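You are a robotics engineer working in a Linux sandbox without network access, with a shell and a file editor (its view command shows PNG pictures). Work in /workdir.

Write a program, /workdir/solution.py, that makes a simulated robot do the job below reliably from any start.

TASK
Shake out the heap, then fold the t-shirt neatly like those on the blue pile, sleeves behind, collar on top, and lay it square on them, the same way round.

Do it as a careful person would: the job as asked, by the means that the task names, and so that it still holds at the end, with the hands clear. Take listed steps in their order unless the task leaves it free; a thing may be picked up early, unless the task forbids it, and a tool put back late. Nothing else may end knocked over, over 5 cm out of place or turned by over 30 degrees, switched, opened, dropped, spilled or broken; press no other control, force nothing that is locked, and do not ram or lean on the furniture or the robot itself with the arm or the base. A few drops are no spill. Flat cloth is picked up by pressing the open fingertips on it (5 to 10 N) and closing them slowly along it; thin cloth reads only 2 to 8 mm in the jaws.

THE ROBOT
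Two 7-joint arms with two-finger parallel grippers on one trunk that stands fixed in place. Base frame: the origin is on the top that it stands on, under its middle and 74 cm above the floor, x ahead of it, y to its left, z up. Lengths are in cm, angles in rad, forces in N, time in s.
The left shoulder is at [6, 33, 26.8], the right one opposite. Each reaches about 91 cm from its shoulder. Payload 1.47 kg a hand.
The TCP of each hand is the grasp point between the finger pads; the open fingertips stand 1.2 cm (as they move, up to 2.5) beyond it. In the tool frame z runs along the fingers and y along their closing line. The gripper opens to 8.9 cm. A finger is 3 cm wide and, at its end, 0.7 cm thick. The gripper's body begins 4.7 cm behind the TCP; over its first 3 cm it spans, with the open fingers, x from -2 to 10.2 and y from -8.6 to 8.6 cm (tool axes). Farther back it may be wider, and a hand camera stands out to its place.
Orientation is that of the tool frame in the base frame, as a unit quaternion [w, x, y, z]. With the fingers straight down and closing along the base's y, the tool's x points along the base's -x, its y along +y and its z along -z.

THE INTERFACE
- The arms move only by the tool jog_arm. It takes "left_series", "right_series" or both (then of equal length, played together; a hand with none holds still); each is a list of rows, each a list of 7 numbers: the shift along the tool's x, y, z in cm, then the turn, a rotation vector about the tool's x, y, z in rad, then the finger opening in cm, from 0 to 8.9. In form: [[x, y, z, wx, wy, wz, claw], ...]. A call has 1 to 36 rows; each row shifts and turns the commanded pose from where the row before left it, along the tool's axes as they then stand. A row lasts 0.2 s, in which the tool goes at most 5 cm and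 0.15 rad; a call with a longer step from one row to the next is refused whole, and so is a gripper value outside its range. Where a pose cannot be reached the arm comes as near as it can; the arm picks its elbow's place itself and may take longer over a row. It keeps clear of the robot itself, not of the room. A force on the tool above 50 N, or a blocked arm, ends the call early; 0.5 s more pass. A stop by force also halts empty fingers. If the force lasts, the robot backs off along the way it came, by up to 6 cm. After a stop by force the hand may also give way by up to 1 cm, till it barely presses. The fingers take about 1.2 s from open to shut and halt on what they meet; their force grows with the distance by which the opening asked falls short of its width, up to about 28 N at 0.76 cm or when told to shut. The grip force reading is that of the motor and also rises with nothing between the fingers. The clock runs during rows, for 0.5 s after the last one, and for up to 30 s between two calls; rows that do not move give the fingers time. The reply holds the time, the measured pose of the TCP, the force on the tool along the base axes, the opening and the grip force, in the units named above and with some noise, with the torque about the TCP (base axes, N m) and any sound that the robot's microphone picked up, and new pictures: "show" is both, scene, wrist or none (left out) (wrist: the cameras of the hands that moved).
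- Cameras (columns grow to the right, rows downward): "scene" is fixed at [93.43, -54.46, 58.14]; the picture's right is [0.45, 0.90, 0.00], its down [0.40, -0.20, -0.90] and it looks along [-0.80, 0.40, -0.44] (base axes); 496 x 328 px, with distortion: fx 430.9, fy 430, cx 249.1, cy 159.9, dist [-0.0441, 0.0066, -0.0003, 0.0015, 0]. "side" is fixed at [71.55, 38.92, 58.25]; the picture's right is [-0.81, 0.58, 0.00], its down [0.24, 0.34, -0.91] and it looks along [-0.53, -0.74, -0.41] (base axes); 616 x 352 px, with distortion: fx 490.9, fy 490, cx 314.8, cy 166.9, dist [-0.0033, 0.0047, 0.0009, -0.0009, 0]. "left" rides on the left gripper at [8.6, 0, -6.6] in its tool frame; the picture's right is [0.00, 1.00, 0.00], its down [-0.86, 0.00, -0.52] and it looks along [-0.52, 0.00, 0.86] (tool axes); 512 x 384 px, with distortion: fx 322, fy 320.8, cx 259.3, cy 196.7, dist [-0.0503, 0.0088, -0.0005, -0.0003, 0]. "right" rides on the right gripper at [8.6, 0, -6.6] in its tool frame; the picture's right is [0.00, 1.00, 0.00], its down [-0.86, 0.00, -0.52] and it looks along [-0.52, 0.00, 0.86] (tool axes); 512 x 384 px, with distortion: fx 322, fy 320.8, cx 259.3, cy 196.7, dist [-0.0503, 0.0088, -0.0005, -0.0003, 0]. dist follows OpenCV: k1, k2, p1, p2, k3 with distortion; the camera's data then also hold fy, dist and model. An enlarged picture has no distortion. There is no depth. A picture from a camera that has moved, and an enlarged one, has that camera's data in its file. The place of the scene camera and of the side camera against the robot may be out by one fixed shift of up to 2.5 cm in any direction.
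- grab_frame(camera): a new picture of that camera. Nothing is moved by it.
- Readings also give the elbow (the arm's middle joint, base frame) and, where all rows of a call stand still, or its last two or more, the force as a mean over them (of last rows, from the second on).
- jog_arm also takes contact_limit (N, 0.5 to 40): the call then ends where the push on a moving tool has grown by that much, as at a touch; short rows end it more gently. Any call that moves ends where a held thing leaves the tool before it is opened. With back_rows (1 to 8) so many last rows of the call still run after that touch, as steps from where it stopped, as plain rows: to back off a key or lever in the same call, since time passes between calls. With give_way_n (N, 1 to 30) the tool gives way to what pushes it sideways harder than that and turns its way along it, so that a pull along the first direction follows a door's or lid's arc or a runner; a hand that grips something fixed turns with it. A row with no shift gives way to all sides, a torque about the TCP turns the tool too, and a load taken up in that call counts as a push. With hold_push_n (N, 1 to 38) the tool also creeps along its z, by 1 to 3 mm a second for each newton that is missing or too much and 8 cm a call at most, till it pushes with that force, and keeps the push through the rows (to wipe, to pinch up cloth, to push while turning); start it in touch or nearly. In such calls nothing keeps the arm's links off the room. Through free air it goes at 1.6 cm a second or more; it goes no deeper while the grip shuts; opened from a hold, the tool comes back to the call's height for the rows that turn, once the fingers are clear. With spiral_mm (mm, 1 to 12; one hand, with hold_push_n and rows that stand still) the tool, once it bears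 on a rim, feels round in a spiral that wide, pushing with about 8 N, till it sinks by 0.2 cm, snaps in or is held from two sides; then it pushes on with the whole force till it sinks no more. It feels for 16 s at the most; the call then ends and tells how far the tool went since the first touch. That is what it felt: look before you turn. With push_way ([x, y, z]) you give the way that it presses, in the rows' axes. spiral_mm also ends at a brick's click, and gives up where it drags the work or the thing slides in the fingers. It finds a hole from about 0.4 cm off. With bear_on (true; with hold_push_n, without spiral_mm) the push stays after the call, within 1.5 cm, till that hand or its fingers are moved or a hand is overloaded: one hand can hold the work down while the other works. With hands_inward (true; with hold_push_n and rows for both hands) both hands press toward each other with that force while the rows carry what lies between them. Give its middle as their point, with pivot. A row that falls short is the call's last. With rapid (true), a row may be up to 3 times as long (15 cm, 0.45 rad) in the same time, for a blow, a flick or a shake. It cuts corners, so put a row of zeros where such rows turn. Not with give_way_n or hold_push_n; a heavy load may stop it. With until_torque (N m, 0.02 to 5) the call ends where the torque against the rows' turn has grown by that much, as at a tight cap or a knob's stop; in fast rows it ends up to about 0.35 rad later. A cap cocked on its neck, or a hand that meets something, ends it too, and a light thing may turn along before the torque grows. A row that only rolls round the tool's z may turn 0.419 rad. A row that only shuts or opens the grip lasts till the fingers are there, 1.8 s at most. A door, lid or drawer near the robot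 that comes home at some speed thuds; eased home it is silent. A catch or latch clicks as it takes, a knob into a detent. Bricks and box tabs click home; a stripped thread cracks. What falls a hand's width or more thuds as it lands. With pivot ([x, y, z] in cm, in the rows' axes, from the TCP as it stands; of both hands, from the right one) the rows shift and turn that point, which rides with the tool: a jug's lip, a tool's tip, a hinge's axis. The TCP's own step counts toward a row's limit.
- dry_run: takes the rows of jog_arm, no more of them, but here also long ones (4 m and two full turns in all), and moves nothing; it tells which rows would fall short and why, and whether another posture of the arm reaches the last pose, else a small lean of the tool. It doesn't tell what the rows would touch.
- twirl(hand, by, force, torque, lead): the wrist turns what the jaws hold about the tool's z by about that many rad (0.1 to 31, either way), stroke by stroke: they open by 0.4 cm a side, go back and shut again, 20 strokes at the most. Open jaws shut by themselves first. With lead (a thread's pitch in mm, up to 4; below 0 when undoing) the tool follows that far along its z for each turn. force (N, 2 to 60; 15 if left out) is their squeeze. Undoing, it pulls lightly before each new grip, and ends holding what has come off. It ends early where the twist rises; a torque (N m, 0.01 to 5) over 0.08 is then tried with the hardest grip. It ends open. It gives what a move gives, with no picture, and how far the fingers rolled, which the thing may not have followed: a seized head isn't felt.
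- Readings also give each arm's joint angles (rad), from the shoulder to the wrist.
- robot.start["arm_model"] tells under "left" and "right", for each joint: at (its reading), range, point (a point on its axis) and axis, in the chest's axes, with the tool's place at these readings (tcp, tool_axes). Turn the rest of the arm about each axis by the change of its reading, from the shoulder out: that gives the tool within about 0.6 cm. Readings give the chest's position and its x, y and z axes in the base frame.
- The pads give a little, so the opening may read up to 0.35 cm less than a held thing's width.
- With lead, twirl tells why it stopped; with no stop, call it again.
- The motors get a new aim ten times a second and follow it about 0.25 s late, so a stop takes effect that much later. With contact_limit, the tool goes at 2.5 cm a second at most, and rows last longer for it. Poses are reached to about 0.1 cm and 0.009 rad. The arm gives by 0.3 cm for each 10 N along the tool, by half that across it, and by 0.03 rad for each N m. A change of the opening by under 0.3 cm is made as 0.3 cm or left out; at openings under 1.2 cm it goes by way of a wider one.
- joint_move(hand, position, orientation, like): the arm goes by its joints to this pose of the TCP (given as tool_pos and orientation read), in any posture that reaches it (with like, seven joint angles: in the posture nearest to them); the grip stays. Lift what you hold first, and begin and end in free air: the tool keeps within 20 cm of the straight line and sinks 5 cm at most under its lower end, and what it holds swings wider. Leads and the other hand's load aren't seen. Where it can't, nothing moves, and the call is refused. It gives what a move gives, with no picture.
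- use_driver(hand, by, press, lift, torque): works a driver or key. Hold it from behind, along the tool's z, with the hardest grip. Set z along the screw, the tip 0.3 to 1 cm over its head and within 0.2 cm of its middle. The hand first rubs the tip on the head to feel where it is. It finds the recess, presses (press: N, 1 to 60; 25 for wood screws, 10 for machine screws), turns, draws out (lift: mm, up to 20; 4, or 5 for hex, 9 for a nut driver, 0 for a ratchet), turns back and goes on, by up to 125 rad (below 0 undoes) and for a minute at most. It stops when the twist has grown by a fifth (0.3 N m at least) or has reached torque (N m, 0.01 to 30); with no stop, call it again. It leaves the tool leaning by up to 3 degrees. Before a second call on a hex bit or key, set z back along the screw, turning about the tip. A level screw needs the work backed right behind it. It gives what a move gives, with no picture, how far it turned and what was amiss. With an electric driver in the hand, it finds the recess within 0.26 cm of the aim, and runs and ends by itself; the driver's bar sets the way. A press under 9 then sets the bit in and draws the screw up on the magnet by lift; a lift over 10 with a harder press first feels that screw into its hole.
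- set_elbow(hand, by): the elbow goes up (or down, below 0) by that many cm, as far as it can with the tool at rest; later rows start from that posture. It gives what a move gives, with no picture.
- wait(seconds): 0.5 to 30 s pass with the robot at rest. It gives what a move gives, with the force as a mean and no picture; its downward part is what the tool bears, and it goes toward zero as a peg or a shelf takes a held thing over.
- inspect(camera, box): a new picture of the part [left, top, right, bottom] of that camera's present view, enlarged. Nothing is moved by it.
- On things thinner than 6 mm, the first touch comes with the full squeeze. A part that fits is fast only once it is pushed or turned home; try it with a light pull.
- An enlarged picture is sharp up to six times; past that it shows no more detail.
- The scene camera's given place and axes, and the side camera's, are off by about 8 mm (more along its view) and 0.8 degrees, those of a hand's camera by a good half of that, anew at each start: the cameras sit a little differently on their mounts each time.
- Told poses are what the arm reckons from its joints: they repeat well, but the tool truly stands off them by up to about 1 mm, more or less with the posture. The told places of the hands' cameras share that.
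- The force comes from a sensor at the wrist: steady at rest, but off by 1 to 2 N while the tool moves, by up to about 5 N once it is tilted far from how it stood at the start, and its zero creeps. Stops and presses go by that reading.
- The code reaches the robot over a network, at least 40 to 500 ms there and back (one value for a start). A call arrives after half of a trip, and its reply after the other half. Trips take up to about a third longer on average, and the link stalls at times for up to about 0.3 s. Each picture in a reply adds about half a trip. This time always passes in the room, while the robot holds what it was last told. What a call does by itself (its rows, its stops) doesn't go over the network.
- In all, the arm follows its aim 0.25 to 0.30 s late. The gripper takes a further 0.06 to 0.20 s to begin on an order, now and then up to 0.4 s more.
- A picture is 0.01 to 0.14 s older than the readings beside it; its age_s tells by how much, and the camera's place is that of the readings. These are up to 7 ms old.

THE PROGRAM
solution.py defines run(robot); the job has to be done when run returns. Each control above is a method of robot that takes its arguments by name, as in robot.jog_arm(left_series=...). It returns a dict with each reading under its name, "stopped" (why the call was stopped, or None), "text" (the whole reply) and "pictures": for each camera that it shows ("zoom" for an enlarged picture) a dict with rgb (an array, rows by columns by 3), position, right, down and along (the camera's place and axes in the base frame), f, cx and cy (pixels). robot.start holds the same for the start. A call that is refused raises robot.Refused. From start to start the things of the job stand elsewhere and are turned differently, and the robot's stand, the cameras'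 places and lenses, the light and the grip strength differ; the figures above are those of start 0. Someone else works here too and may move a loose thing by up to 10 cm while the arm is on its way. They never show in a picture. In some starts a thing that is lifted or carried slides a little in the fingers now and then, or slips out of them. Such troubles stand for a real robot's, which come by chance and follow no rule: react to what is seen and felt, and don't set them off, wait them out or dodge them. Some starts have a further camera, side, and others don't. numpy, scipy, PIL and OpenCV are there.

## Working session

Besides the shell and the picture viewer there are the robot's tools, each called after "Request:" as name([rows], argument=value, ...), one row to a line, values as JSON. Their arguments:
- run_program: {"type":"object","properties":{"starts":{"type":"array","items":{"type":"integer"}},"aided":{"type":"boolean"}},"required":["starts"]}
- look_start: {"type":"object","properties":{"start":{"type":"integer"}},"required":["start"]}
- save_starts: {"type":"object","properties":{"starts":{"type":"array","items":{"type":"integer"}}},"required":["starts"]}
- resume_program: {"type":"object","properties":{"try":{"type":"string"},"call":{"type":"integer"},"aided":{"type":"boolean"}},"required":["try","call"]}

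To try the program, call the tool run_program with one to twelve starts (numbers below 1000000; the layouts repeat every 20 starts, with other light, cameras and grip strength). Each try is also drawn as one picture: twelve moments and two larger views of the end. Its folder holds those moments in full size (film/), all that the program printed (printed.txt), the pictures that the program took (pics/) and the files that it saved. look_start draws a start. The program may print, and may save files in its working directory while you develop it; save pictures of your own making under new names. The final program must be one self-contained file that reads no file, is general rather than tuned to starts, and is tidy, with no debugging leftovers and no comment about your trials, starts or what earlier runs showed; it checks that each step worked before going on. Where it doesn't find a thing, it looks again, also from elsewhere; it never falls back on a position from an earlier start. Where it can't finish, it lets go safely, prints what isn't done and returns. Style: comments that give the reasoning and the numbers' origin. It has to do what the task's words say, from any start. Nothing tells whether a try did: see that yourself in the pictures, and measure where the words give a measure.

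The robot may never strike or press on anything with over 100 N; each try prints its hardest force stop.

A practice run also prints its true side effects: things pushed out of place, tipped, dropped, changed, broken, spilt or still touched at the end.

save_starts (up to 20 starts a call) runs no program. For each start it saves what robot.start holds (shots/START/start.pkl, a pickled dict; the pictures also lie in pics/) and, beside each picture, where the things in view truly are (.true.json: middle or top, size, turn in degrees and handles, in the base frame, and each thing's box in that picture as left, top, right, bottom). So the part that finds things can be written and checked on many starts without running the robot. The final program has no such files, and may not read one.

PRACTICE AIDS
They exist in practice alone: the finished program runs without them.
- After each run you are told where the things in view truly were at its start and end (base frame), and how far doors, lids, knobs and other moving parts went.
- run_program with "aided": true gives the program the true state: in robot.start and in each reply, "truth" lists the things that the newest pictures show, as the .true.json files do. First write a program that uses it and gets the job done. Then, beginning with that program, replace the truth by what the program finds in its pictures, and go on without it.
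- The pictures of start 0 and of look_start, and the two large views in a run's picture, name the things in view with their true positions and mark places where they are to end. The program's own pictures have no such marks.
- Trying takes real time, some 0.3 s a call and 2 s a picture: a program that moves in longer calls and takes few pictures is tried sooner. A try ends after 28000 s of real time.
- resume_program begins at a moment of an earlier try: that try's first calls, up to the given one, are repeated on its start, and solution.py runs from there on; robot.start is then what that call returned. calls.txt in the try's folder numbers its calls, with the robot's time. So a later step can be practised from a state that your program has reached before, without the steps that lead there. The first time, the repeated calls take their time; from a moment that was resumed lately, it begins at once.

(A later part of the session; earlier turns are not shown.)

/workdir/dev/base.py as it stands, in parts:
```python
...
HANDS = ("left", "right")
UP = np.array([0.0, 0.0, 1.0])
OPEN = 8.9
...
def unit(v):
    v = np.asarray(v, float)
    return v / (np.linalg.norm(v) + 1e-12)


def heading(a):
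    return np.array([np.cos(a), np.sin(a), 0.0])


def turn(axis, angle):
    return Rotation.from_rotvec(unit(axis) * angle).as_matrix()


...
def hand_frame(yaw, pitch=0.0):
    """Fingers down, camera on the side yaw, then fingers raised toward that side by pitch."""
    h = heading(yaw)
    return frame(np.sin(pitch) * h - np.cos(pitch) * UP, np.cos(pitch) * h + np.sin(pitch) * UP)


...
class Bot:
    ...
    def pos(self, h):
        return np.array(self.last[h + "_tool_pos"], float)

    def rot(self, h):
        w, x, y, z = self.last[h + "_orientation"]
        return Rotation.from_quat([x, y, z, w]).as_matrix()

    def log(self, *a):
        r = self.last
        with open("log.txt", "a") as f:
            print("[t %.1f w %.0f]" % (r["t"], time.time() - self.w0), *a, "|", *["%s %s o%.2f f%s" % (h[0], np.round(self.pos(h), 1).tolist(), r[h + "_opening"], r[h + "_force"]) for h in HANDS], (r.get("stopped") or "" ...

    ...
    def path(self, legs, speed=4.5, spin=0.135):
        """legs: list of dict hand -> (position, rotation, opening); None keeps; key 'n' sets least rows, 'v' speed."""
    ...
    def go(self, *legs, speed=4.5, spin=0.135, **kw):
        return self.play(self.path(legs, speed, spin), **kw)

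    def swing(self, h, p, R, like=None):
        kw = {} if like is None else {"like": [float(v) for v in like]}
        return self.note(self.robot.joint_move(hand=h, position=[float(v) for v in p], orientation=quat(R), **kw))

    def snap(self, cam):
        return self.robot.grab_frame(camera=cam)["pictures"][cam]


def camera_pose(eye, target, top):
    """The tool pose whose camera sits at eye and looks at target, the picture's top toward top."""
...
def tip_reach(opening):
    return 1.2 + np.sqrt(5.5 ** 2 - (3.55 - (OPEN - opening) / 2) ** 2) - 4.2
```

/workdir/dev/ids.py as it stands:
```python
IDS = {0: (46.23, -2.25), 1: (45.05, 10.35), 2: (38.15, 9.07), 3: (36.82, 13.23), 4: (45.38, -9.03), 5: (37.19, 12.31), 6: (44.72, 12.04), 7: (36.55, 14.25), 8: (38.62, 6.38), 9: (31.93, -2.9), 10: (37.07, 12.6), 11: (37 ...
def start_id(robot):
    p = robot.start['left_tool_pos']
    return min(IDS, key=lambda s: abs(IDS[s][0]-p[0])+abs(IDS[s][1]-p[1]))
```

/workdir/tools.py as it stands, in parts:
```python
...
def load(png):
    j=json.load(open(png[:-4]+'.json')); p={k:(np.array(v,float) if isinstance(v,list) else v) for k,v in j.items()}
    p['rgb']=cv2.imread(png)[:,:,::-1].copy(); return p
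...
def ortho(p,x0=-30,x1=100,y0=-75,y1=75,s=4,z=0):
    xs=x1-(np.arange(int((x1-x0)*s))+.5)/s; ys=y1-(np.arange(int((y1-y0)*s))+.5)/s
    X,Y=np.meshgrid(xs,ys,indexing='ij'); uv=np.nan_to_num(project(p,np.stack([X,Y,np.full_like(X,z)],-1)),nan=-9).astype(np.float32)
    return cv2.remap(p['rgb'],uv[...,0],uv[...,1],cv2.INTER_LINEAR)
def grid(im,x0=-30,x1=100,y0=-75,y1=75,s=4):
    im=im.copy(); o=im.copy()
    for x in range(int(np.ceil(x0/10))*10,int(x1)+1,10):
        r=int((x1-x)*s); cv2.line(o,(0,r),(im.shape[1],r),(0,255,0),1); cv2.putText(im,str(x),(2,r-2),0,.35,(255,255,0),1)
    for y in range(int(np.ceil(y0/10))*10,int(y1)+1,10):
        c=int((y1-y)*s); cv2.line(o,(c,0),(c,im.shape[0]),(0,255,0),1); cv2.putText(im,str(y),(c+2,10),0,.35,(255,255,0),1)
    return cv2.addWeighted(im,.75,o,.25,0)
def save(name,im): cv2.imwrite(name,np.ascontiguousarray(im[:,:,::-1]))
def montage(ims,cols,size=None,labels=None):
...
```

Request:
run_program(starts=[0,4,9,14,17,1,2,5,8,12,15,19])

```text
start 0: the program ran to its end; ended at 16 s after 6 calls; force stops 0; side effects: none; picture: runs/004_start0/film.png
truly, at the start (base frame, cm): blue t-shirt middle [33.0, -25.4, 4.4], its own corners (two of the hem, then the upper outer ends) [[40.4, -31.2, 0.5], [30.9, -26.1, 0.2], [47.7, -21.5, 1.2], [33.9, -34.5, 0.1]], the middle of its top edge [27.1, -15.4, 0.4], 12% lying open; folded blue t-shirt middle [56.6, 3.1, 2.9], turned 46.0 degrees; folded blue t-shirt middle [55.0, 3.9, 0.9], turned 44.0 degrees
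truly, at the end (base frame, cm): blue t-shirt middle [33.0, -25.4, 4.4], its own corners (two of the hem, then the upper outer ends) [[40.4, -31.2, 0.5], [30.9, -26.1, 0.2], [47.7, -21.5, 1.2], [33.9, -34.5, 0.1]], the middle of its top edge [27.1, -15.4, 0.4], 12% lying open; folded blue t-shirt middle [56.6, 3.1, 2.9], turned 46.0 degrees; folded blue t-shirt middle [55.0, 3.9, 0.9], turned 44.0 degrees

start 4: the program ran to its end; ended at 13 s after 6 calls; force stops 0; side effects: none; picture: runs/004_start4/film.png
truly, at the start (base frame, cm): blue t-shirt middle [32.5, -26.3, 4.4], its own corners (two of the hem, then the upper outer ends) [[39.2, -33.0, 0.4], [30.3, -26.7, 0.2], [47.5, -24.1, 1.2], [32.3, -35.4, 0.1]], the middle of its top edge [27.8, -15.7, 0.4], 12% lying open; folded blue t-shirt middle [54.9, 5.8, 2.9], turned 48.0 degrees; folded blue t-shirt middle [53.3, 6.4, 0.9], turned 45.0 degrees
truly, at the end (base frame, cm): blue t-shirt middle [32.5, -26.3, 4.4], its own corners (two of the hem, then the upper outer ends) [[39.2, -33.0, 0.4], [30.3, -26.7, 0.2], [47.5, -24.1, 1.2], [32.3, -35.4, 0.1]], the middle of its top edge [27.8, -15.7, 0.4], 12% lying open; folded blue t-shirt middle [54.9, 5.8, 2.9], turned 48.0 degrees; folded blue t-shirt middle [53.3, 6.4, 0.9], turned 45.0 degrees

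start 9: the program ran to its end; ended at 11 s after 6 calls; force stops 0; side effects: none; picture: runs/004_start9/film.png
truly, at the start (base frame, cm): blue t-shirt middle [34.1, -31.6, 4.4], its own corners (two of the hem, then the upper outer ends) [[42.2, -36.5, 0.5], [32.1, -32.5, 0.2], [48.2, -26.1, 1.2], [36.0, -40.5, 0.1]], the middle of its top edge [27.1, -22.3, 0.4], 12% lying open; folded blue t-shirt middle [55.9, -2.3, 2.9], turned 47.0 degrees; folded blue t-shirt middle [54.3, -1.6, 0.9], turned 45.0 degrees
truly, at the end (base frame, cm): blue t-shirt middle [34.1, -31.6, 4.4], its own corners (two of the hem, then the upper outer ends) [[42.2, -36.5, 0.5], [32.1, -32.5, 0.2], [48.2, -26.1, 1.2], [36.0, -40.5, 0.1]], the middle of its top edge [27.1, -22.3, 0.4], 12% lying open

start 14: the program ran to its end; ended at 13 s after 6 calls; force stops 0; side effects: none; picture: runs/004_start14/film.png
truly, at the start (base frame, cm): blue t-shirt middle [40.0, -33.3, 4.4], its own corners (two of the hem, then the upper outer ends) [[48.4, -37.8, 0.4], [38.1, -34.3, 0.2], [53.9, -27.0, 1.2], [42.4, -42.1, 0.1]], the middle of its top edge [32.6, -24.5, 0.4], 12% lying open; folded blue t-shirt middle [59.2, 1.3, 2.9], turned 50.0 degrees; folded blue t-shirt middle [57.4, 1.6, 0.9], turned 47.0 degrees
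truly, at the end (base frame, cm): blue t-shirt middle [40.0, -33.3, 4.4], its own corners (two of the hem, then the upper outer ends) [[48.4, -37.8, 0.4], [38.1, -34.3, 0.2], [53.9, -27.0, 1.2], [42.4, -42.1, 0.1]], the middle of its top edge [32.6, -24.5, 0.4], 12% lying open

start 17: the program ran to its end; ended at 14 s after 6 calls; force stops 0; side effects: none; picture: runs/004_start17/film.png
truly, at the start (base frame, cm): blue t-shirt middle [25.1, -27.6, 4.4], its own corners (two of the hem, then the upper outer ends) [[33.7, -31.6, 0.5], [23.2, -28.7, 0.2], [38.5, -20.4, 1.2], [28.1, -36.3, 0.1]], the middle of its top edge [17.1, -19.3, 0.4], 12% lying open; folded blue t-shirt middle [53.1, 0.7, 2.9], turned 49.0 degrees; folded blue t-shirt middle [51.4, 1.1, 0.9], turned 46.0 degrees
truly, at the end (base frame, cm): blue t-shirt middle [25.1, -27.6, 4.4], its own corners (two of the hem, then the upper outer ends) [[33.7, -31.6, 0.5], [23.2, -28.7, 0.2], [38.5, -20.4, 1.2], [28.1, -36.3, 0.1]], the middle of its top edge [17.1, -19.3, 0.4], 12% lying open; folded blue t-shirt middle [53.1, 0.7, 2.9], turned 49.0 degrees; folded blue t-shirt middle [51.4, 1.1, 0.9], turned 46.0 degrees

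start 1: the program ran to its end; ended at 17 s after 6 calls; force stops 0; side effects: none; picture: runs/004_start1/film.png
truly, at the start (base frame, cm): blue t-shirt middle [46.9, -10.2, 4.4], its own corners (two of the hem, then the upper outer ends) [[56.3, -9.4, 0.5], [45.8, -12.1, 0.2], [55.1, 2.6, 1.2], [53.7, -16.3, 0.1]], the middle of its top edge [35.8, -6.8, 0.4], 12% lying open; folded blue t-shirt middle [42.9, 27.2, 2.9], turned 89.0 degrees; folded blue t-shirt middle [41.2, 27.0, 0.9], turned 86.0 degrees
truly, at the end (base frame, cm): blue t-shirt middle [46.9, -10.2, 4.4], its own corners (two of the hem, then the upper outer ends) [[56.3, -9.4, 0.5], [45.8, -12.1, 0.2], [55.1, 2.6, 1.2], [53.7, -16.3, 0.1]], the middle of its top edge [35.8, -6.8, 0.4], 12% lying open

start 2: the program ran to its end; ended at 14 s after 6 calls; force stops 0; side effects: none; picture: runs/004_start2/film.png
truly, at the start (base frame, cm): blue t-shirt middle [47.7, -9.5, 4.4], its own corners (two of the hem, then the upper outer ends) [[57.1, -8.4, 0.5], [46.7, -11.5, 0.2], [55.4, 3.5, 1.2], [54.7, -15.4, 0.1]], the middle of its top edge [36.5, -6.6, 0.4], 12% lying open; folded blue t-shirt middle [35.0, 27.3, 2.9], turned 88.0 degrees; folded blue t-shirt middle [33.3, 27.2, 0.9], turned 86.0 degrees
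truly, at the end (base frame, cm): blue t-shirt middle [47.7, -9.5, 4.4], its own corners (two of the hem, then the upper outer ends) [[57.1, -8.4, 0.5], [46.7, -11.5, 0.2], [55.4, 3.5, 1.2], [54.7, -15.4, 0.1]], the middle of its top edge [36.5, -6.6, 0.4], 12% lying open

start 5: the program ran to its end; ended at 16 s after 6 calls; force stops 0; side effects: none; picture: runs/004_start5/film.png
truly, at the start (base frame, cm): blue t-shirt middle [51.7, -10.5, 4.4], its own corners (two of the hem, then the upper outer ends) [[61.1, -9.5, 0.4], [50.6, -12.4, 0.2], [59.5, 2.5, 1.2], [58.6, -16.3, 0.1]], the middle of its top edge [40.5, -7.4, 0.4], 12% lying open; folded blue t-shirt middle [36.1, 28.3, 2.9], turned 94.0 degrees; folded blue t-shirt middle [34.6, 27.4, 0.9], turned 91.0 degrees
truly, at the end (base frame, cm): blue t-shirt middle [51.7, -10.5, 4.4], its own corners (two of the hem, then the upper outer ends) [[61.1, -9.5, 0.4], [50.6, -12.4, 0.2], [59.5, 2.5, 1.2], [58.6, -16.3, 0.1]], the middle of its top edge [40.5, -7.4, 0.4], 12% lying open

start 8: the program ran to its end; ended at 15 s after 6 calls; force stops 0; side effects: none; picture: runs/004_start8/film.png
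truly, at the start (base frame, cm): blue t-shirt middle [36.8, -12.6, 4.4], its own corners (two of the hem, then the upper outer ends) [[46.3, -13.2, 0.4], [35.5, -14.3, 0.2], [46.8, -1.1, 1.2], [42.7, -19.6, 0.1]], the middle of its top edge [26.4, -7.6, 0.4], 12% lying open; folded blue t-shirt middle [34.7, 27.9, 2.9], turned 90.0 degrees; folded blue t-shirt middle [33.0, 27.5, 0.9], turned 88.0 degrees
truly, at the end (base frame, cm): blue t-shirt middle [36.8, -12.6, 4.4], its own corners (two of the hem, then the upper outer ends) [[46.3, -13.2, 0.4], [35.5, -14.3, 0.2], [46.8, -1.1, 1.2], [42.7, -19.6, 0.1]], the middle of its top edge [26.4, -7.6, 0.4], 12% lying open

start 12: the program ran to its end; ended at 15 s after 6 calls; force stops 0; side effects: none; picture: runs/004_start12/film.png
truly, at the start (base frame, cm): blue t-shirt middle [46.7, -12.5, 4.4], its own corners (two of the hem, then the upper outer ends) [[56.1, -12.7, 0.5], [45.4, -14.3, 0.2], [56.0, -0.6, 1.2], [52.9, -19.2, 0.1]], the middle of its top edge [36.0, -8.2, 0.4], 12% lying open; folded blue t-shirt middle [45.0, 27.0, 2.9], turned 87.0 degrees; folded blue t-shirt middle [43.4, 27.1, 0.9], turned 84.0 degrees
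truly, at the end (base frame, cm): blue t-shirt middle [46.7, -12.5, 4.4], its own corners (two of the hem, then the upper outer ends) [[56.1, -12.7, 0.5], [45.4, -14.3, 0.2], [56.0, -0.6, 1.2], [52.9, -19.2, 0.1]], the middle of its top edge [36.0, -8.2, 0.4], 12% lying open

start 15: the program ran to its end; ended at 15 s after 6 calls; force stops 0; side effects: none; picture: runs/004_start15/film.png
truly, at the start (base frame, cm): blue t-shirt middle [38.9, -9.9, 4.4], its own corners (two of the hem, then the upper outer ends) [[47.8, -6.6, 0.4], [38.3, -12.0, 0.2], [43.3, 4.6, 1.2], [47.1, -13.9, 0.1]], the middle of its top edge [27.3, -9.6, 0.4], 12% lying open; folded blue t-shirt middle [39.9, 26.9, 2.9], turned 86.0 degrees; folded blue t-shirt middle [38.3, 27.1, 0.9], turned 83.0 degrees
truly, at the end (base frame, cm): blue t-shirt middle [38.9, -9.9, 4.4], its own corners (two of the hem, then the upper outer ends) [[47.8, -6.6, 0.4], [38.3, -12.0, 0.2], [43.3, 4.6, 1.2], [47.1, -13.9, 0.1]], the middle of its top edge [27.3, -9.6, 0.4], 12% lying open

start 19: the program ran to its end; ended at 14 s after 6 calls; force stops 0; side effects: none; picture: runs/004_start19/film.png
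truly, at the start (base frame, cm): blue t-shirt middle [36.5, -9.2, 4.4], its own corners (two of the hem, then the upper outer ends) [[45.7, -7.3, 0.5], [35.6, -11.2, 0.2], [43.1, 4.5, 1.2], [43.9, -14.4, 0.1]], the middle of its top edge [25.1, -7.1, 0.4], 12% lying open; folded blue t-shirt middle [42.2, 28.8, 2.9], turned 91.0 degrees; folded blue t-shirt middle [40.5, 28.3, 0.9], turned 89.0 degrees
truly, at the end (base frame, cm): blue t-shirt middle [36.5, -9.2, 4.4], its own corners (two of the hem, then the upper outer ends) [[45.7, -7.3, 0.5], [35.6, -11.2, 0.2], [43.1, 4.5, 1.2], [43.9, -14.4, 0.1]], the middle of its top edge [25.1, -7.1, 0.4], 12% lying open
```

```bash
cd /workdir; ls runs/004_start0 runs/004_start0/pics; cat runs/004_start0/log.txt; python3 -c "
from tools import *
ims=[];lab=[]
for s in [0,4,9,14,17,1,2,5,12]:
    fs=[sorted(glob.glob(f'runs/004_start{s}/pics/*_{h}.png'))[1] for h in ('left','right')]
    a,b=[ortho(load(f)) for f in fs]
    m=np.arange(a.shape[1])[None,:,None]<a.shape[1]//2
    ims.append(grid(np.where(m,a,b))); lab.append(s)
save('v/o.jpg',montage(ims,3,size=(520,450),labels=lab))
"
```

```text
runs/004_start0:
calls.txt
film
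film.png
log.txt
pics
printed.txt
solution.py

runs/004_start0/pics:
000_left.json
000_left.png
000_right.json
000_right.png
000_scene.json
000_scene.png
000_side.json
000_side.png
004_left.json
004_left.png
005_right.json
005_right.png
006_left.json
006_left.png
006_right.json
006_right.png
007_left.json
007_left.png
007_right.json
007_right.png
[t 3.6 w 3] swing [0.347, -0.579, 0.017, 1.665, -0.028, 1.51, 0.063] | l [38.2, 21.2, 59.9] o8.88 f[0.2, 0.1, 0.0] r [41.0, -49.9, 37.3] o8.88 f[0.1, -0.1, 0.1] 
[t 7.3 w 6] swing [0.353, -0.578, 0.014, 1.663, -0.03, 1.513, 0.058] | l [38.2, 21.2, 59.9] o8.88 f[0.2, 0.0, 0.0] r [38.2, -21.2, 59.9] o8.88 f[-0.3, -0.1, -0.3] 
[t 11.3 w 14] go [0.803, -0.148, -0.475, 1.876, 0.482, 1.267, -1.393] | l [48.0, 8.9, 37.9] o8.88 f[0.0, 0.0, -0.1] r [31.0, -39.9, 51.2] o8.88 f[-0.3, -0.2, 0.1] 
[t 15.7 w 20] go [1.262, -0.223, -0.869, 1.885, 0.354, 1.218, -1.304] | l [31.1, 39.7, 51.3] o8.88 f[0.3, 0.0, -0.1] r [48.2, -9.1, 37.9] o8.88 f[-0.2, 0.1, 0.7] 
```

View /workdir/v/o.jpg

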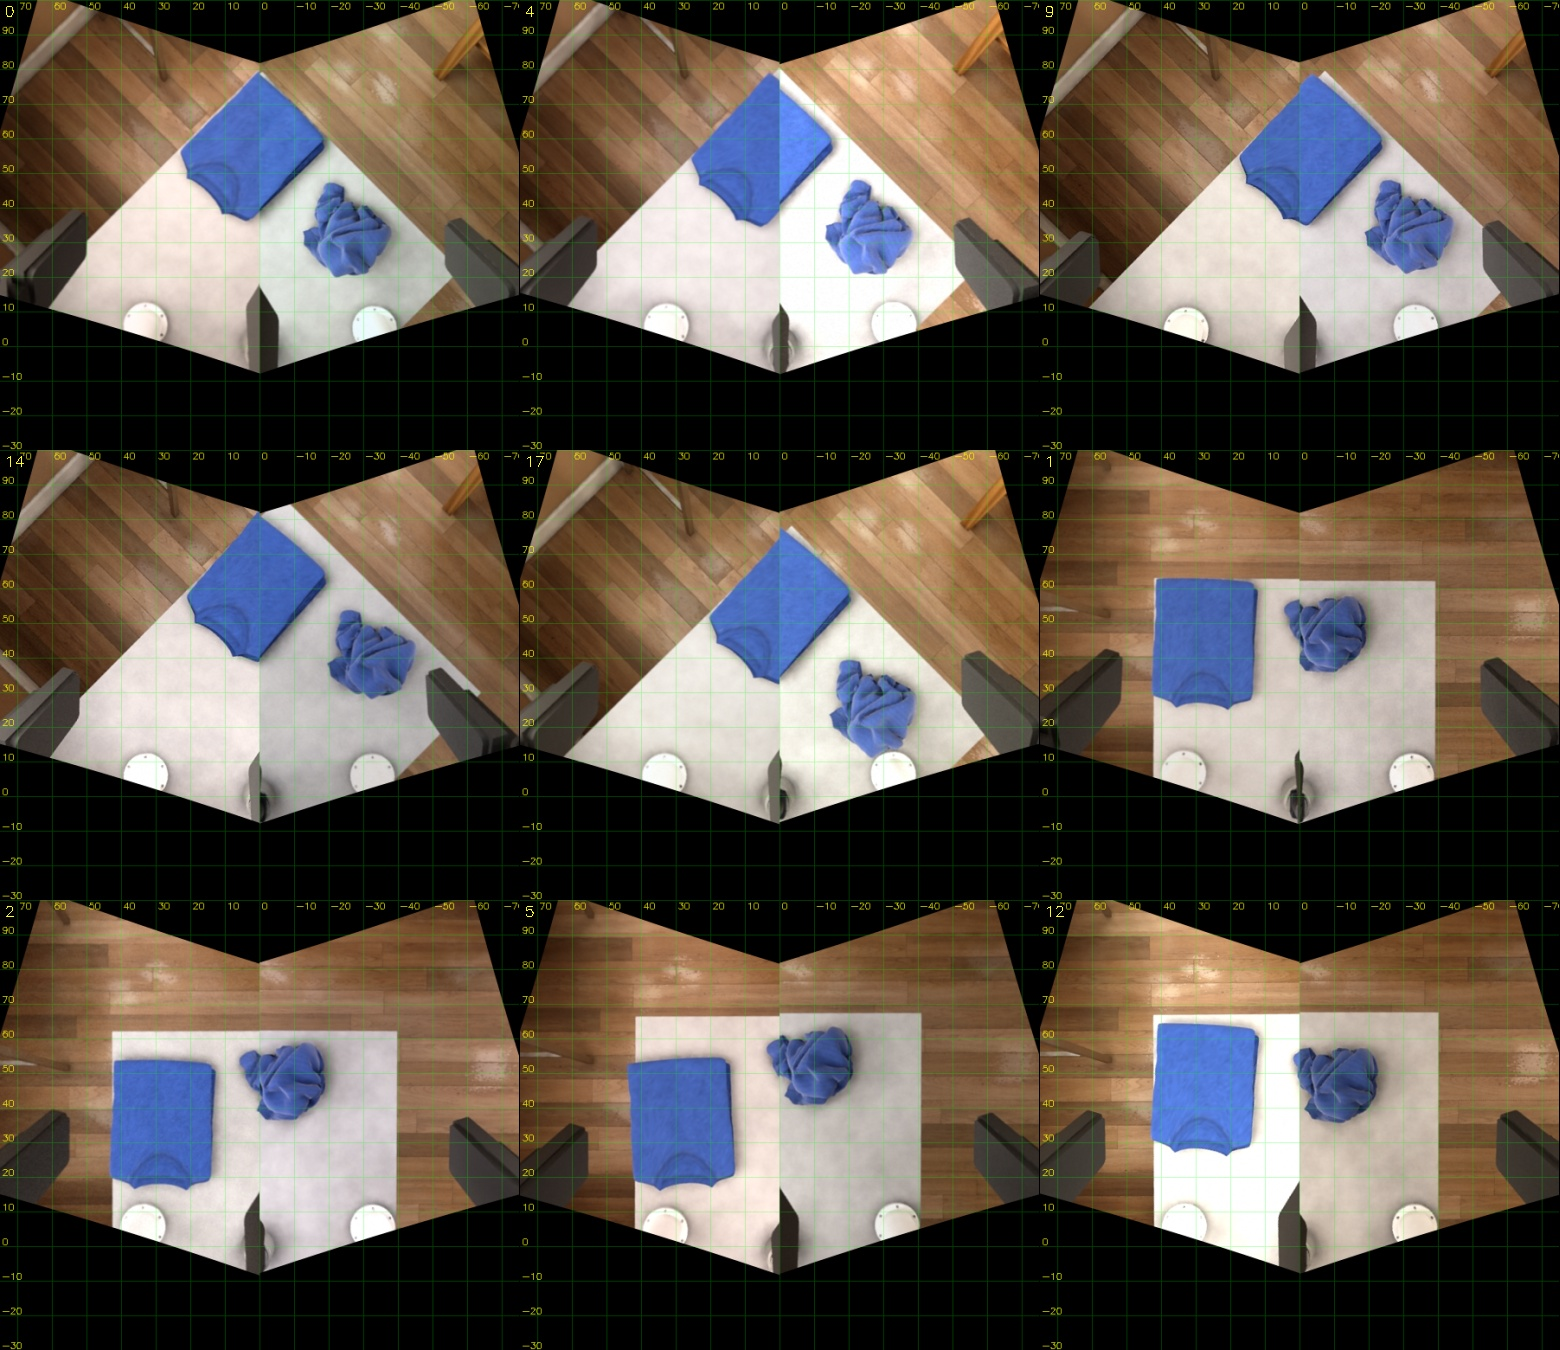

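```bash
cd /workdir/dev; cat > see.py <<'EOF'

PX = 4.0
ORIGIN = np.array([-20.0, -70.0])
GRID = np.stack(np.meshgrid(ORIGIN[0] + np.arange(460) / PX, ORIGIN[1] + np.arange(560) / PX), -1)


def lift3(xy, z):
    xy = np.asarray(xy, float)[..., :2]
    return np.concatenate([xy, np.broadcast_to(np.asarray(z, float)[..., None], xy.shape[:-1] + (1,))], -1)


def project(pic, P):
    d = np.asarray(P, float) - pic["position"]
    depth = np.maximum(d @ pic["along"], 1e-3)
    x, y = np.clip(d @ pic["right"] / depth, -1.6, 1.6), np.clip(d @ pic["down"] / depth, -1.6, 1.6)
    k1, k2, p1, p2, k3 = pic.get("dist", np.zeros(5))
    r2 = x * x + y * y
    g = 1 + r2 * (k1 + r2 * (k2 + r2 * k3))
    return np.stack([pic["cx"] + pic["f"] * (x * g + 2 * p1 * x * y + p2 * (r2 + 2 * x * x)),
                     pic["cy"] + pic.get("fy", pic["f"]) * (y * g + p1 * (r2 + 2 * y * y) + 2 * p2 * x * y)], -1)


def rays(pic, uv):
    K = np.array([[pic["f"], 0, pic["cx"]], [0, pic.get("fy", pic["f"]), pic["cy"]], [0, 0, 1.0]])
    n = cv2.undistortPoints(np.asarray(uv, float).reshape(-1, 1, 2), K, np.asarray(pic.get("dist", np.zeros(5)), float))[:, 0]
    return n[:, :1] * pic["right"] + n[:, 1:] * pic["down"] + pic["along"]


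def blueness(rgb):
    c = cv2.GaussianBlur(rgb.astype(np.float32), (0, 0), 0.7)
    return (c[..., 2] - c[..., 0]) / (c.sum(-1) + 30)


def disc(radius):
    n = 2 * int(round(radius * PX)) + 1
    return cv2.getStructuringElement(cv2.MORPH_ELLIPSE, (n, n))


def opened(mask, radius):
    return cv2.morphologyEx(mask.astype(np.uint8), cv2.MORPH_OPEN, disc(radius)) > 0


def grown(mask, radius):
    return cv2.dilate(mask.astype(np.uint8), disc(radius)) > 0


def depth_in(mask):
    """Signed distance to the mask's border in cm, positive inside."""
    m = mask.astype(np.uint8)
    return (cv2.distanceTransform(m, cv2.DIST_L2, 5) - cv2.distanceTransform(1 - m, cv2.DIST_L2, 5)) / PX


def sample(field, xy):
    ij = (np.asarray(xy, float)[..., :2] - ORIGIN) * PX
    return ndimage.map_coordinates(field, [ij[..., 1], ij[..., 0]], order=1, mode="nearest")


def blobs(mask, least=20.0):
    n, lab, stats, _ = cv2.connectedComponentsWithStats(mask.astype(np.uint8))
    order = sorted(range(1, n), key=lambda i: -stats[i, 4])
    return [ndimage.binary_fill_holes(lab == i) for i in order if stats[i, 4] >= least * PX * PX]


def outline(mask):
    found, _ = cv2.findContours(mask.astype(np.uint8), cv2.RETR_EXTERNAL, cv2.CHAIN_APPROX_NONE)
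    return max(found, key=cv2.contourArea)[:, 0] / PX + ORIGIN


def fill(polygon):
    m = np.zeros(GRID.shape[:2], np.uint8)
    cv2.fillPoly(m, [np.round((np.asarray(polygon) - ORIGIN) * PX * 16).astype(np.int32)], 1, shift=4)
    return m > 0


class TopView:
    """A picture redrawn as seen straight from above, for things at height z."""

    def __init__(self, pic, z=0.0):
        self.pic = pic
        uv = project(pic, lift3(GRID, z)).astype(np.float32)
        rgb = pic["rgb"]
        blue = blueness(rgb)
        dark = cv2.GaussianBlur(rgb.max(-1), (0, 0), 1.5) < 110
        # The fingers are the dark, colourless things that reach in from the picture's lower edge.
        lab, _ = ndimage.label(dark & (np.abs(blue) < 0.1))
        fingers = np.isin(lab, lab[-1][lab[-1] > 0])
        fingers[:int(0.6 * len(lab))] = False
        clear = 1 - cv2.dilate(fingers.astype(np.uint8), np.ones((9, 9), np.uint8))
        warp = lambda im: cv2.remap(im, uv[..., 0], uv[..., 1], cv2.INTER_LINEAR)
        self.rgb = warp(rgb)
        self.seen = warp(clear.astype(np.float32)) > 0.99
        self.tint = warp(blue)
        self.blue = (self.tint > 0.13) & self.seen


def table_top(views):
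    """The table: pale and colourless, or covered with blue cloth, where the floor is brown."""
    pale = np.zeros(GRID.shape[:2], bool)
    floor = pale.copy()
    for v in views:
        pale |= v.seen & ((v.tint > -0.085) & (v.rgb.max(-1) > 110) | v.blue)
        floor |= v.seen & (v.tint < -0.11)
    top = blobs(opened(pale & ~floor, 1.5))[0]
    hull = cv2.convexHull(outline(top).astype(np.float32))[:, 0]
    return fill(hull)


def tips(mask, radius=6.0):
    """Parts that stick out of the cloth's bulk: (how far, the outermost point, its direction)."""
    bulk = opened(mask, radius)
    if not bulk.any():
        bulk = opened(mask, 0.7 * depth_in(mask).max())
    edge = outline(mask)
    out = -sample(depth_in(bulk), edge)
    found = []
    for i in np.flatnonzero(out == ndimage.maximum_filter1d(out, int(12 * PX), mode="wrap")):
        near = GRID[mask & (np.linalg.norm(GRID - edge[i], axis=-1) < 6)]
        found.append((float(out[i]), edge[i], unit(edge[i] - near.mean(0))))
    return sorted(found, key=lambda t: -t[0])

EOF
cat > dbg.py <<'EOF'
import sys; sys.path.insert(0,'/workdir'); sys.path.insert(0,'/workdir/dev')
import tools, glob, pickle, json
from tools import load, save, montage
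def disp(im):
    "map image -> display (x up, y left)"
    return np.ascontiguousarray(im.transpose(1,0,*range(2,im.ndim))[::-1,::-1])
def px(xy): return tuple(int(round(v)) for v in (np.asarray(xy)[:2]-ORIGIN)*PX)
def cont(im,mask,col):
    cv2.drawContours(im,cv2.findContours(mask.astype(np.uint8),cv2.RETR_LIST,cv2.CHAIN_APPROX_NONE)[0],-1,col,1)
def show(im): return tools.grid(disp(im),-20,95,-70,70)
def pics(run,cam): return sorted(glob.glob(f'/workdir/runs/{run}/pics/*_{cam}.png'))
EOF
cat > t1.py <<'EOF'
exec(open('/workdir/dev/base.py').read()); exec(open('/workdir/dev/see.py').read()); exec(open('/workdir/dev/dbg.py').read())
ims=[];lab=[]
for s in [0,4,9,14,17,1,2,5,8,12,15,19]:
    t=time.time()
    vs=[TopView(load(pics(f'004_start{s}',h)[1])) for h in HANDS]
    T=table_top(vs)
    im=np.where((GRID[...,1]>0)[...,None],vs[0].rgb,vs[1].rgb).copy()
    cont(im,T,(255,0,0))
    v=TopView(vs[1].pic,1.5)
    for m in blobs(v.blue):
        cont(im,m,(255,255,0))
        if m.sum()/16<700:
            for k,(o,p,d) in enumerate(tips(m)[:2]): cv2.arrowedLine(im,px(p),px(p+d*(2+o)),(255,0,255) if k else (0,255,0),2)
    print(s,round(time.time()-t,2),[np.round(np.percentile(v.tint[v.seen&T&~grown(v.blue,3)&(depth_in(T)>4)],[2,50,98]),2) for v in vs],np.round(np.percentile(vs[1].tint[vs[1].blue],[5,50]),2))
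    ims.append(show(im)); lab.append(s)
save('/workdir/v/o.jpg',montage(ims,4,size=(420,345),labels=lab))
EOF
python3 t1.py
```

```text
0 0.55 [array([-0.06, -0.04, -0.02]), array([-0.02, -0.  ,  0.01])] [0.18 0.29]
4 0.37 [array([-0.03, -0.02, -0.01]), array([-0.03, -0.  ,  0.  ])] [0.18 0.28]
9 0.32 [array([-0.05, -0.03, -0.02]), array([-0.03, -0.01, -0.  ])] [0.18 0.29]
14 0.29 [array([-0.03, -0.02, -0.  ]), array([-0.02, -0.01, -0.  ])] [0.18 0.3 ]
17 0.34 [array([-0.03, -0.02, -0.01]), array([-0.11, -0.02,  0.  ])] [0.17 0.28]
1 0.31 [array([-0.04, -0.03, -0.02]), array([-0.11, -0.03, -0.02])] [0.17 0.26]
2 0.29 [array([-0.03, -0.02, -0.01]), array([-0.01, -0.01, -0.  ])] [0.19 0.29]
5 0.27 [array([-0.05, -0.04, -0.03]), array([-0.11, -0.02, -0.01])] [0.18 0.27]
8 0.28 [array([-0.,  0.,  0.]), array([-0.01, -0.01,  0.  ])] [0.19 0.28]
12 0.28 [array([-0.04, -0.  ,  0.  ]), array([-0.13, -0.05, -0.04])] [0.17 0.25]
15 0.34 [array([-0.  ,  0.01,  0.01]), array([-0.01, -0.  ,  0.  ])] [0.19 0.29]
19 0.32 [array([-0.02, -0.01,  0.  ]), array([-0.03, -0.02, -0.02])] [0.17 0.26]
```

View /workdir/v/o.jpg

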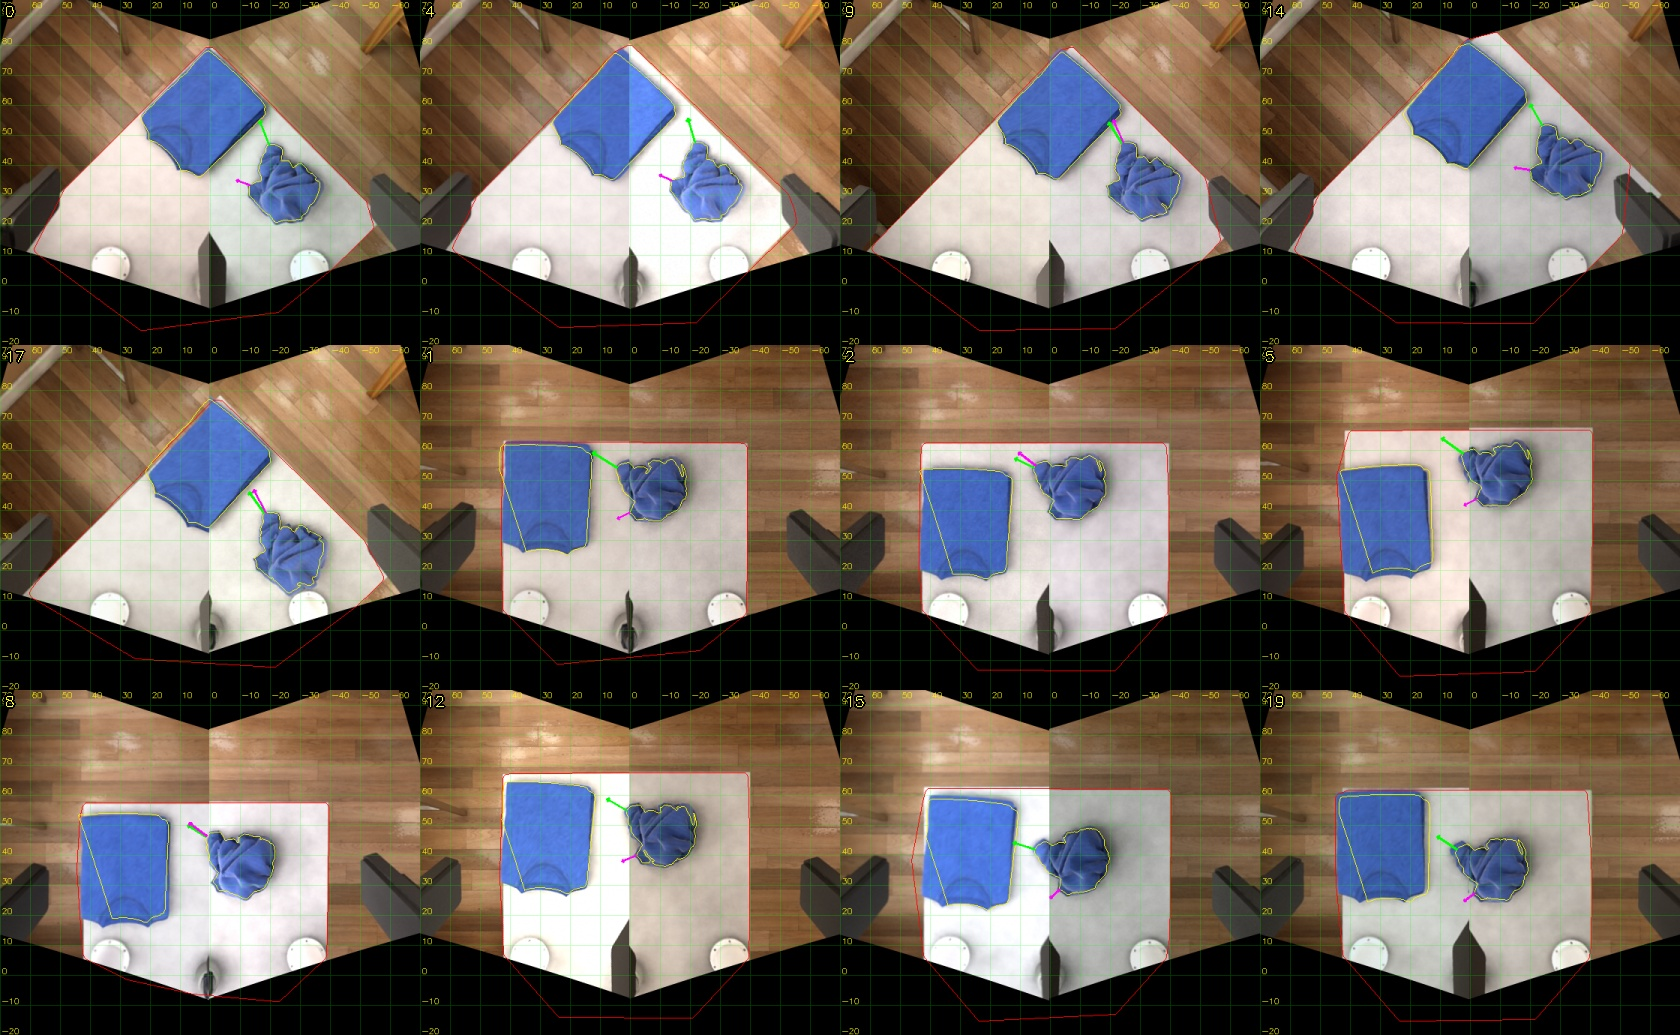

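```bash
cd /workdir/dev; sed -i 's/self.blue = (self.tint > 0.13)/self.blue = (self.tint > 0.11)/' see.py; cat > acts.py <<'EOF'

SIDE = {"left": 1, "right": -1}
OTHER = {"left": "right", "right": "left"}
SHOULDER = {"left": np.array([6.0, 33.0, 26.8]), "right": np.array([6.0, -33.0, 26.8])}


def angle(v):
    return float(np.arctan2(v[1], v[0]))


def wrap(a, period=2 * np.pi):
    return (a + period / 2) % period - period / 2


def outward(h, p):
    return unit((lift3(p, 0.0) - SHOULDER[h]) * [1, 1, 0])


def hold_frame(h, p, yaw):
    """Fingers down if the wrist can stand above p, else raised outward as little as needed."""
    out = outward(h, p)
    for pitch in np.arange(0, 1.9, 0.05):
        T = turn(np.cross(out, UP), pitch)
        if np.linalg.norm(p + 24.7 * T @ UP - 7.6 * T @ out - SHOULDER[h]) < 59:
            break
    return T @ hand_frame(yaw)


def easy_yaw(h, p, yaw):
    """Of the two half-turns that close the same way, the one nearer the wrist's middle."""
    out = angle(outward(h, p))
    return out + wrap(yaw - out, np.pi)


class Acts(Bot):
    def __init__(self, robot):
        super().__init__(robot)
        self.yaw = {h: angle(self.rot(h)[:, 0]) for h in HANDS}

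    def at(self, h, p, yaw=None, claw=None):
        if yaw is not None:
            self.yaw[h] = yaw
        p = np.asarray(p, float)
        return p, hold_frame(h, p, self.yaw[h]), claw

    def over(self, h, xy, z=62.0):
        eye = lift3(xy, z)
        self.yaw[h] = angle(outward(h, xy))
        return (*camera_pose(eye, eye - UP, outward(h, xy)), OPEN)

    def aside(self, h):
        self.yaw[h] = 0.0
        return (*camera_pose([38, SIDE[h] * 42, 58], [38, SIDE[h] * 12, 0], heading(0)), OPEN)

    def pinch(self, spots, opening=4.5, also=None):
        """spots: hand -> (xy, yaw, height of what the cloth lies on)."""
        reach = tip_reach(opening)
        self.go({**{h: self.at(h, lift3(p, z + 13), yaw, opening) for h, (p, yaw, z) in spots.items()}, **(also or {})},
                {**{h: self.at(h, lift3(p, z + reach + 2.5)) for h, (p, yaw, z) in spots.items()}, "v": 4},
                {**{h: self.at(h, lift3(p, z + reach + 0.6)) for h, (p, yaw, z) in spots.items()}, "v": 1})
        self.log("over")
        steps = [o for o in (3.6, 2.8, 2.0, 1.3) if o < opening - 0.3] + [0.0]
        self.go(*[{h: (None, None, o) for h in spots} for o in steps], hold_push_n=6)
        self.log("pinched")

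    def release(self, hands, also=None):
        self.go({h: (None, None, 4.0) for h in hands}, {**{h: self.at(h, self.pos(h) + 10 * UP) for h in hands}, "v": 3.5})
        self.log("released")

    def stretch(self, most):
        l, r = self.pos("left"), self.pos("right")
        d = unit(l - r)
        more = (most - np.linalg.norm(l - r)) / 2
        self.go({"left": (l + more * d,), "right": (r - more * d,), "v": 0.5}, contact_limit=3.5)
        span = float(np.linalg.norm(self.pos("left") - self.pos("right")))
        self.log("stretched %.1f" % span)
        return span

    def shake(self, hands, way, times=2):
        here = {h: self.pos(h) for h in hands}
        legs = []
        for _ in range(times):
            legs += [{**{h: (here[h] + way,) for h in hands}, "v": 14}, {"n": 1}, {**{h: (here[h],) for h in hands}, "v": 14}, {"n": 1}]
        self.go(*legs, rapid=True)
        self.log("shaken")

    def both(self, mid, z, span, across=np.pi / 2):
        return {h: self.at(h, lift3(mid, z) + SIDE[h] * span / 2 * heading(across)) for h in HANDS}

EOF
cat > e4.py <<'EOF'
def run(robot):
    b = Acts(robot)
    sid = start_id(robot)
    def look(h):
        r = robot.grab_frame(camera=h)
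        t = [t for t in r.get("truth", []) if t["name"] == "blue t-shirt"]
        b.log("look", h, {k: t[0][k] for k in ("own_corners", "neck", "lies_open")} if t else None)
        return r["pictures"][h], (np.array(t[0]["own_corners"]) if t else None)
    for h in HANDS:
        b.swing(h, *b.over(h, [42, SIDE[h] * 20], 70)[:2], [0.3, -0.4, 0, 1.6, 0, 1.3, 0])
    views = [TopView(b.snap(h), 1.5) for h in HANDS]
    table = table_top(views)
    parts = blobs(views[0].blue | views[1].blue, 100)
    pile, heap = parts[0], parts[1]
    turned = GRID[pile].mean(0)[1] < 15
    _, tip, d = tips(heap)[0]
    if sid in (1, 2):
        for o in (4.5, 0):
            b.go({"left": b.at("left", [22, 5, 4], 0, o)}, {"n": 3})
            b.go({"left": (None, None, o)}, hold_push_n=6); b.log("bare", o)
        b.go({"left": b.at("left", [30, 25, 40], 0, OPEN)})
    side = camera_pose([40, 48, 52], [36, -15, 50], [1, 0, 0])
    b.go({"right": b.over("right", tip, 32), "left": (*side, OPEN)})
    pic, oc = look("right")
    v = TopView(pic, 1.5)
    heap = max(blobs(v.blue), key=lambda m: (m & heap).sum())
    _, tip, d = min(tips(heap)[:2], key=lambda t: np.linalg.norm(t[1] - tip))
    g = tip - 1.2 * d
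    b.pinch({"right": (g, angle(d), 0.0)})
    c = GRID[heap].mean(0)
    P = np.array([30, 0.0]) if not turned else np.array([24, 0.0])
    b.go({"right": b.at("right", lift3((g + c) / 2, 25))}, {"right": b.at("right", lift3(c, 55), 0.4)}, {"right": b.at("right", [38, -15, 90])}); b.log("lifted")
    b.shake(["right"], -12 * UP)
    pic, oc = look("left")
    lab, _ = ndimage.label(blueness(pic["rgb"]) > 0.12)
    mine = lab == np.argmax(np.bincount(lab.ravel())[1:]) + 1
    ray = rays(pic, np.argwhere(mine)[::5, ::-1])
    n = unit((b.pos("right") - pic["position"]) * [1, 1, 0])
    pts = pic["position"] + ray * (((b.pos("right") - pic["position"]) @ n) / (ray @ n))[:, None]
    hang = b.pos("right")[2] - pts[:, 2].min()
    b.log("hang %.1f" % hang)
    way = unit([0.25, -1])
    b.go({"right": b.at("right", lift3(P, hang + 2))}, {"right": b.at("right", lift3(P + 34 * way, hang - 28)), "v": 3.5}); b.log("tip laid")
    b.go({"left": b.over("left", P + 5 * way, 40)})
    pic, oc = look("left")
    v = TopView(pic, 1.0)
    m = max(blobs(v.blue & ~grown(pile, 1.5)), key=lambda m: (m & (np.linalg.norm(GRID - P - 15 * way, axis=-1) < 15)).sum())
    e = outline(m)
    tip = e[np.argmax(np.linalg.norm(e - b.pos("right")[:2], axis=1) - 100 * (np.linalg.norm(e - P, axis=1) > 20))]
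    d = unit(tip - GRID[m & (np.linalg.norm(GRID - tip, axis=-1) < 6)].mean(0))
    b.log("tip", tip, d)
    b.pinch({"left": (tip - 1.5 * d, easy_yaw("left", tip, angle(d)), 0.0)})
    y0 = -8.0
    b.go({"left": b.at("left", lift3(tip, 30))}, {**b.both([32, y0], 58, hang - 6)}); b.log("diag")
    span = b.stretch(hang + 6)
    b.shake(HANDS, np.array([8, 0, -6.0]))
    b.snap("scene")
    x0 = 20 if turned else 24
    b.go(b.both([x0, y0], 51, span - 1), {**b.both([x0 + 28, y0], 26, span - 1), "v": 3.5}, {**b.both([x0 + 30, y0], 16, 45), "v": 3.5}); b.log("flap laid")
    b.release(["left"])
    b.go({"left": b.over("left", [x0 + 6, y0 + 8], 48)})
    pic, oc = look("left")
    s1 = 2 + np.argmin(np.linalg.norm(oc[2:] - b.pos("right"), axis=1))
    tip = oc[5 - s1, :2]
    m = blobs(TopView(pic, 1.0).blue & ~grown(pile, 1.5))[0]
    d = unit(tip - GRID[m & (np.linalg.norm(GRID - tip, axis=-1) < 6)].mean(0))
    b.pinch({"left": (tip - 1.2 * d, easy_yaw("left", tip, angle(d)), 0.0)})
    y0 = -2.0 if turned else -13.0
    b.go({"left": b.at("left", lift3(tip, 25)), "right": b.at("right", b.pos("right") + 15 * UP)}, {**b.both([34, y0], 64, 62)}); b.log("sleeves")
    span = b.stretch(76)
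    b.shake(HANDS, np.array([8, 0, -6.0]))
    b.snap("scene")
    x0 = 25 if turned else 27
    b.go(b.both([x0 - 3, y0], 58, span - 1), {**b.both([x0 + 30, y0], 28, span - 1), "v": 3.5}, {**b.both([x0 + 28, y0], 14, 45), "v": 3.5}); b.log("hem laid")
    b.release(HANDS)
    b.go({"left": b.over("left", [x0 + 8, y0], 58), "right": b.aside("right")})
    pic, oc = look("left")
    hem = oc[:2, :2][np.argsort(-oc[:2, 1])]
    along = unit(hem[0] - hem[1]); up = np.array([along[1], -along[0]])
    b.pinch({h: (hem[i] + 1.2 * up - SIDE[h] * 1.5 * along, easy_yaw(h, hem[i], angle(up)), 0.0) for i, h in enumerate(HANDS)})
    b.go(b.both([36, y0], 30, 40), b.both([38, y0], 70, 38)); b.log("hem held")
    span = b.stretch(54)
    b.shake(HANDS, np.array([8, 0, -6.0]))
    b.snap("scene")
    if sid % 2:
        b.go(b.both([14, y0 + 3], 64, span - 1), {**b.both([48, y0 + 3], 32, span - 1), "v": 3.5}, {**b.both([76, y0 + 3], 9, span - 1), "v": 3.5}); b.log("laid away")
    else:
        b.go(b.both([62, y0 + 3], 62, span - 1), {**b.both([30, y0 + 3], 33, span - 1), "v": 3.5}, {**b.both([56, y0 + 3], 4, span - 1), "v": 3.5}); b.log("laid near")
    b.release(HANDS)
    b.go({"left": b.over("left", [45, y0], 62), "right": b.aside("right")})
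    pic, oc = look("left")
    robot.inspect(camera="left", box=[128, 96, 384, 288])
EOF
cat base.py see.py acts.py ids.py e4.py > ../solution.py
```

```text
(no output)
```

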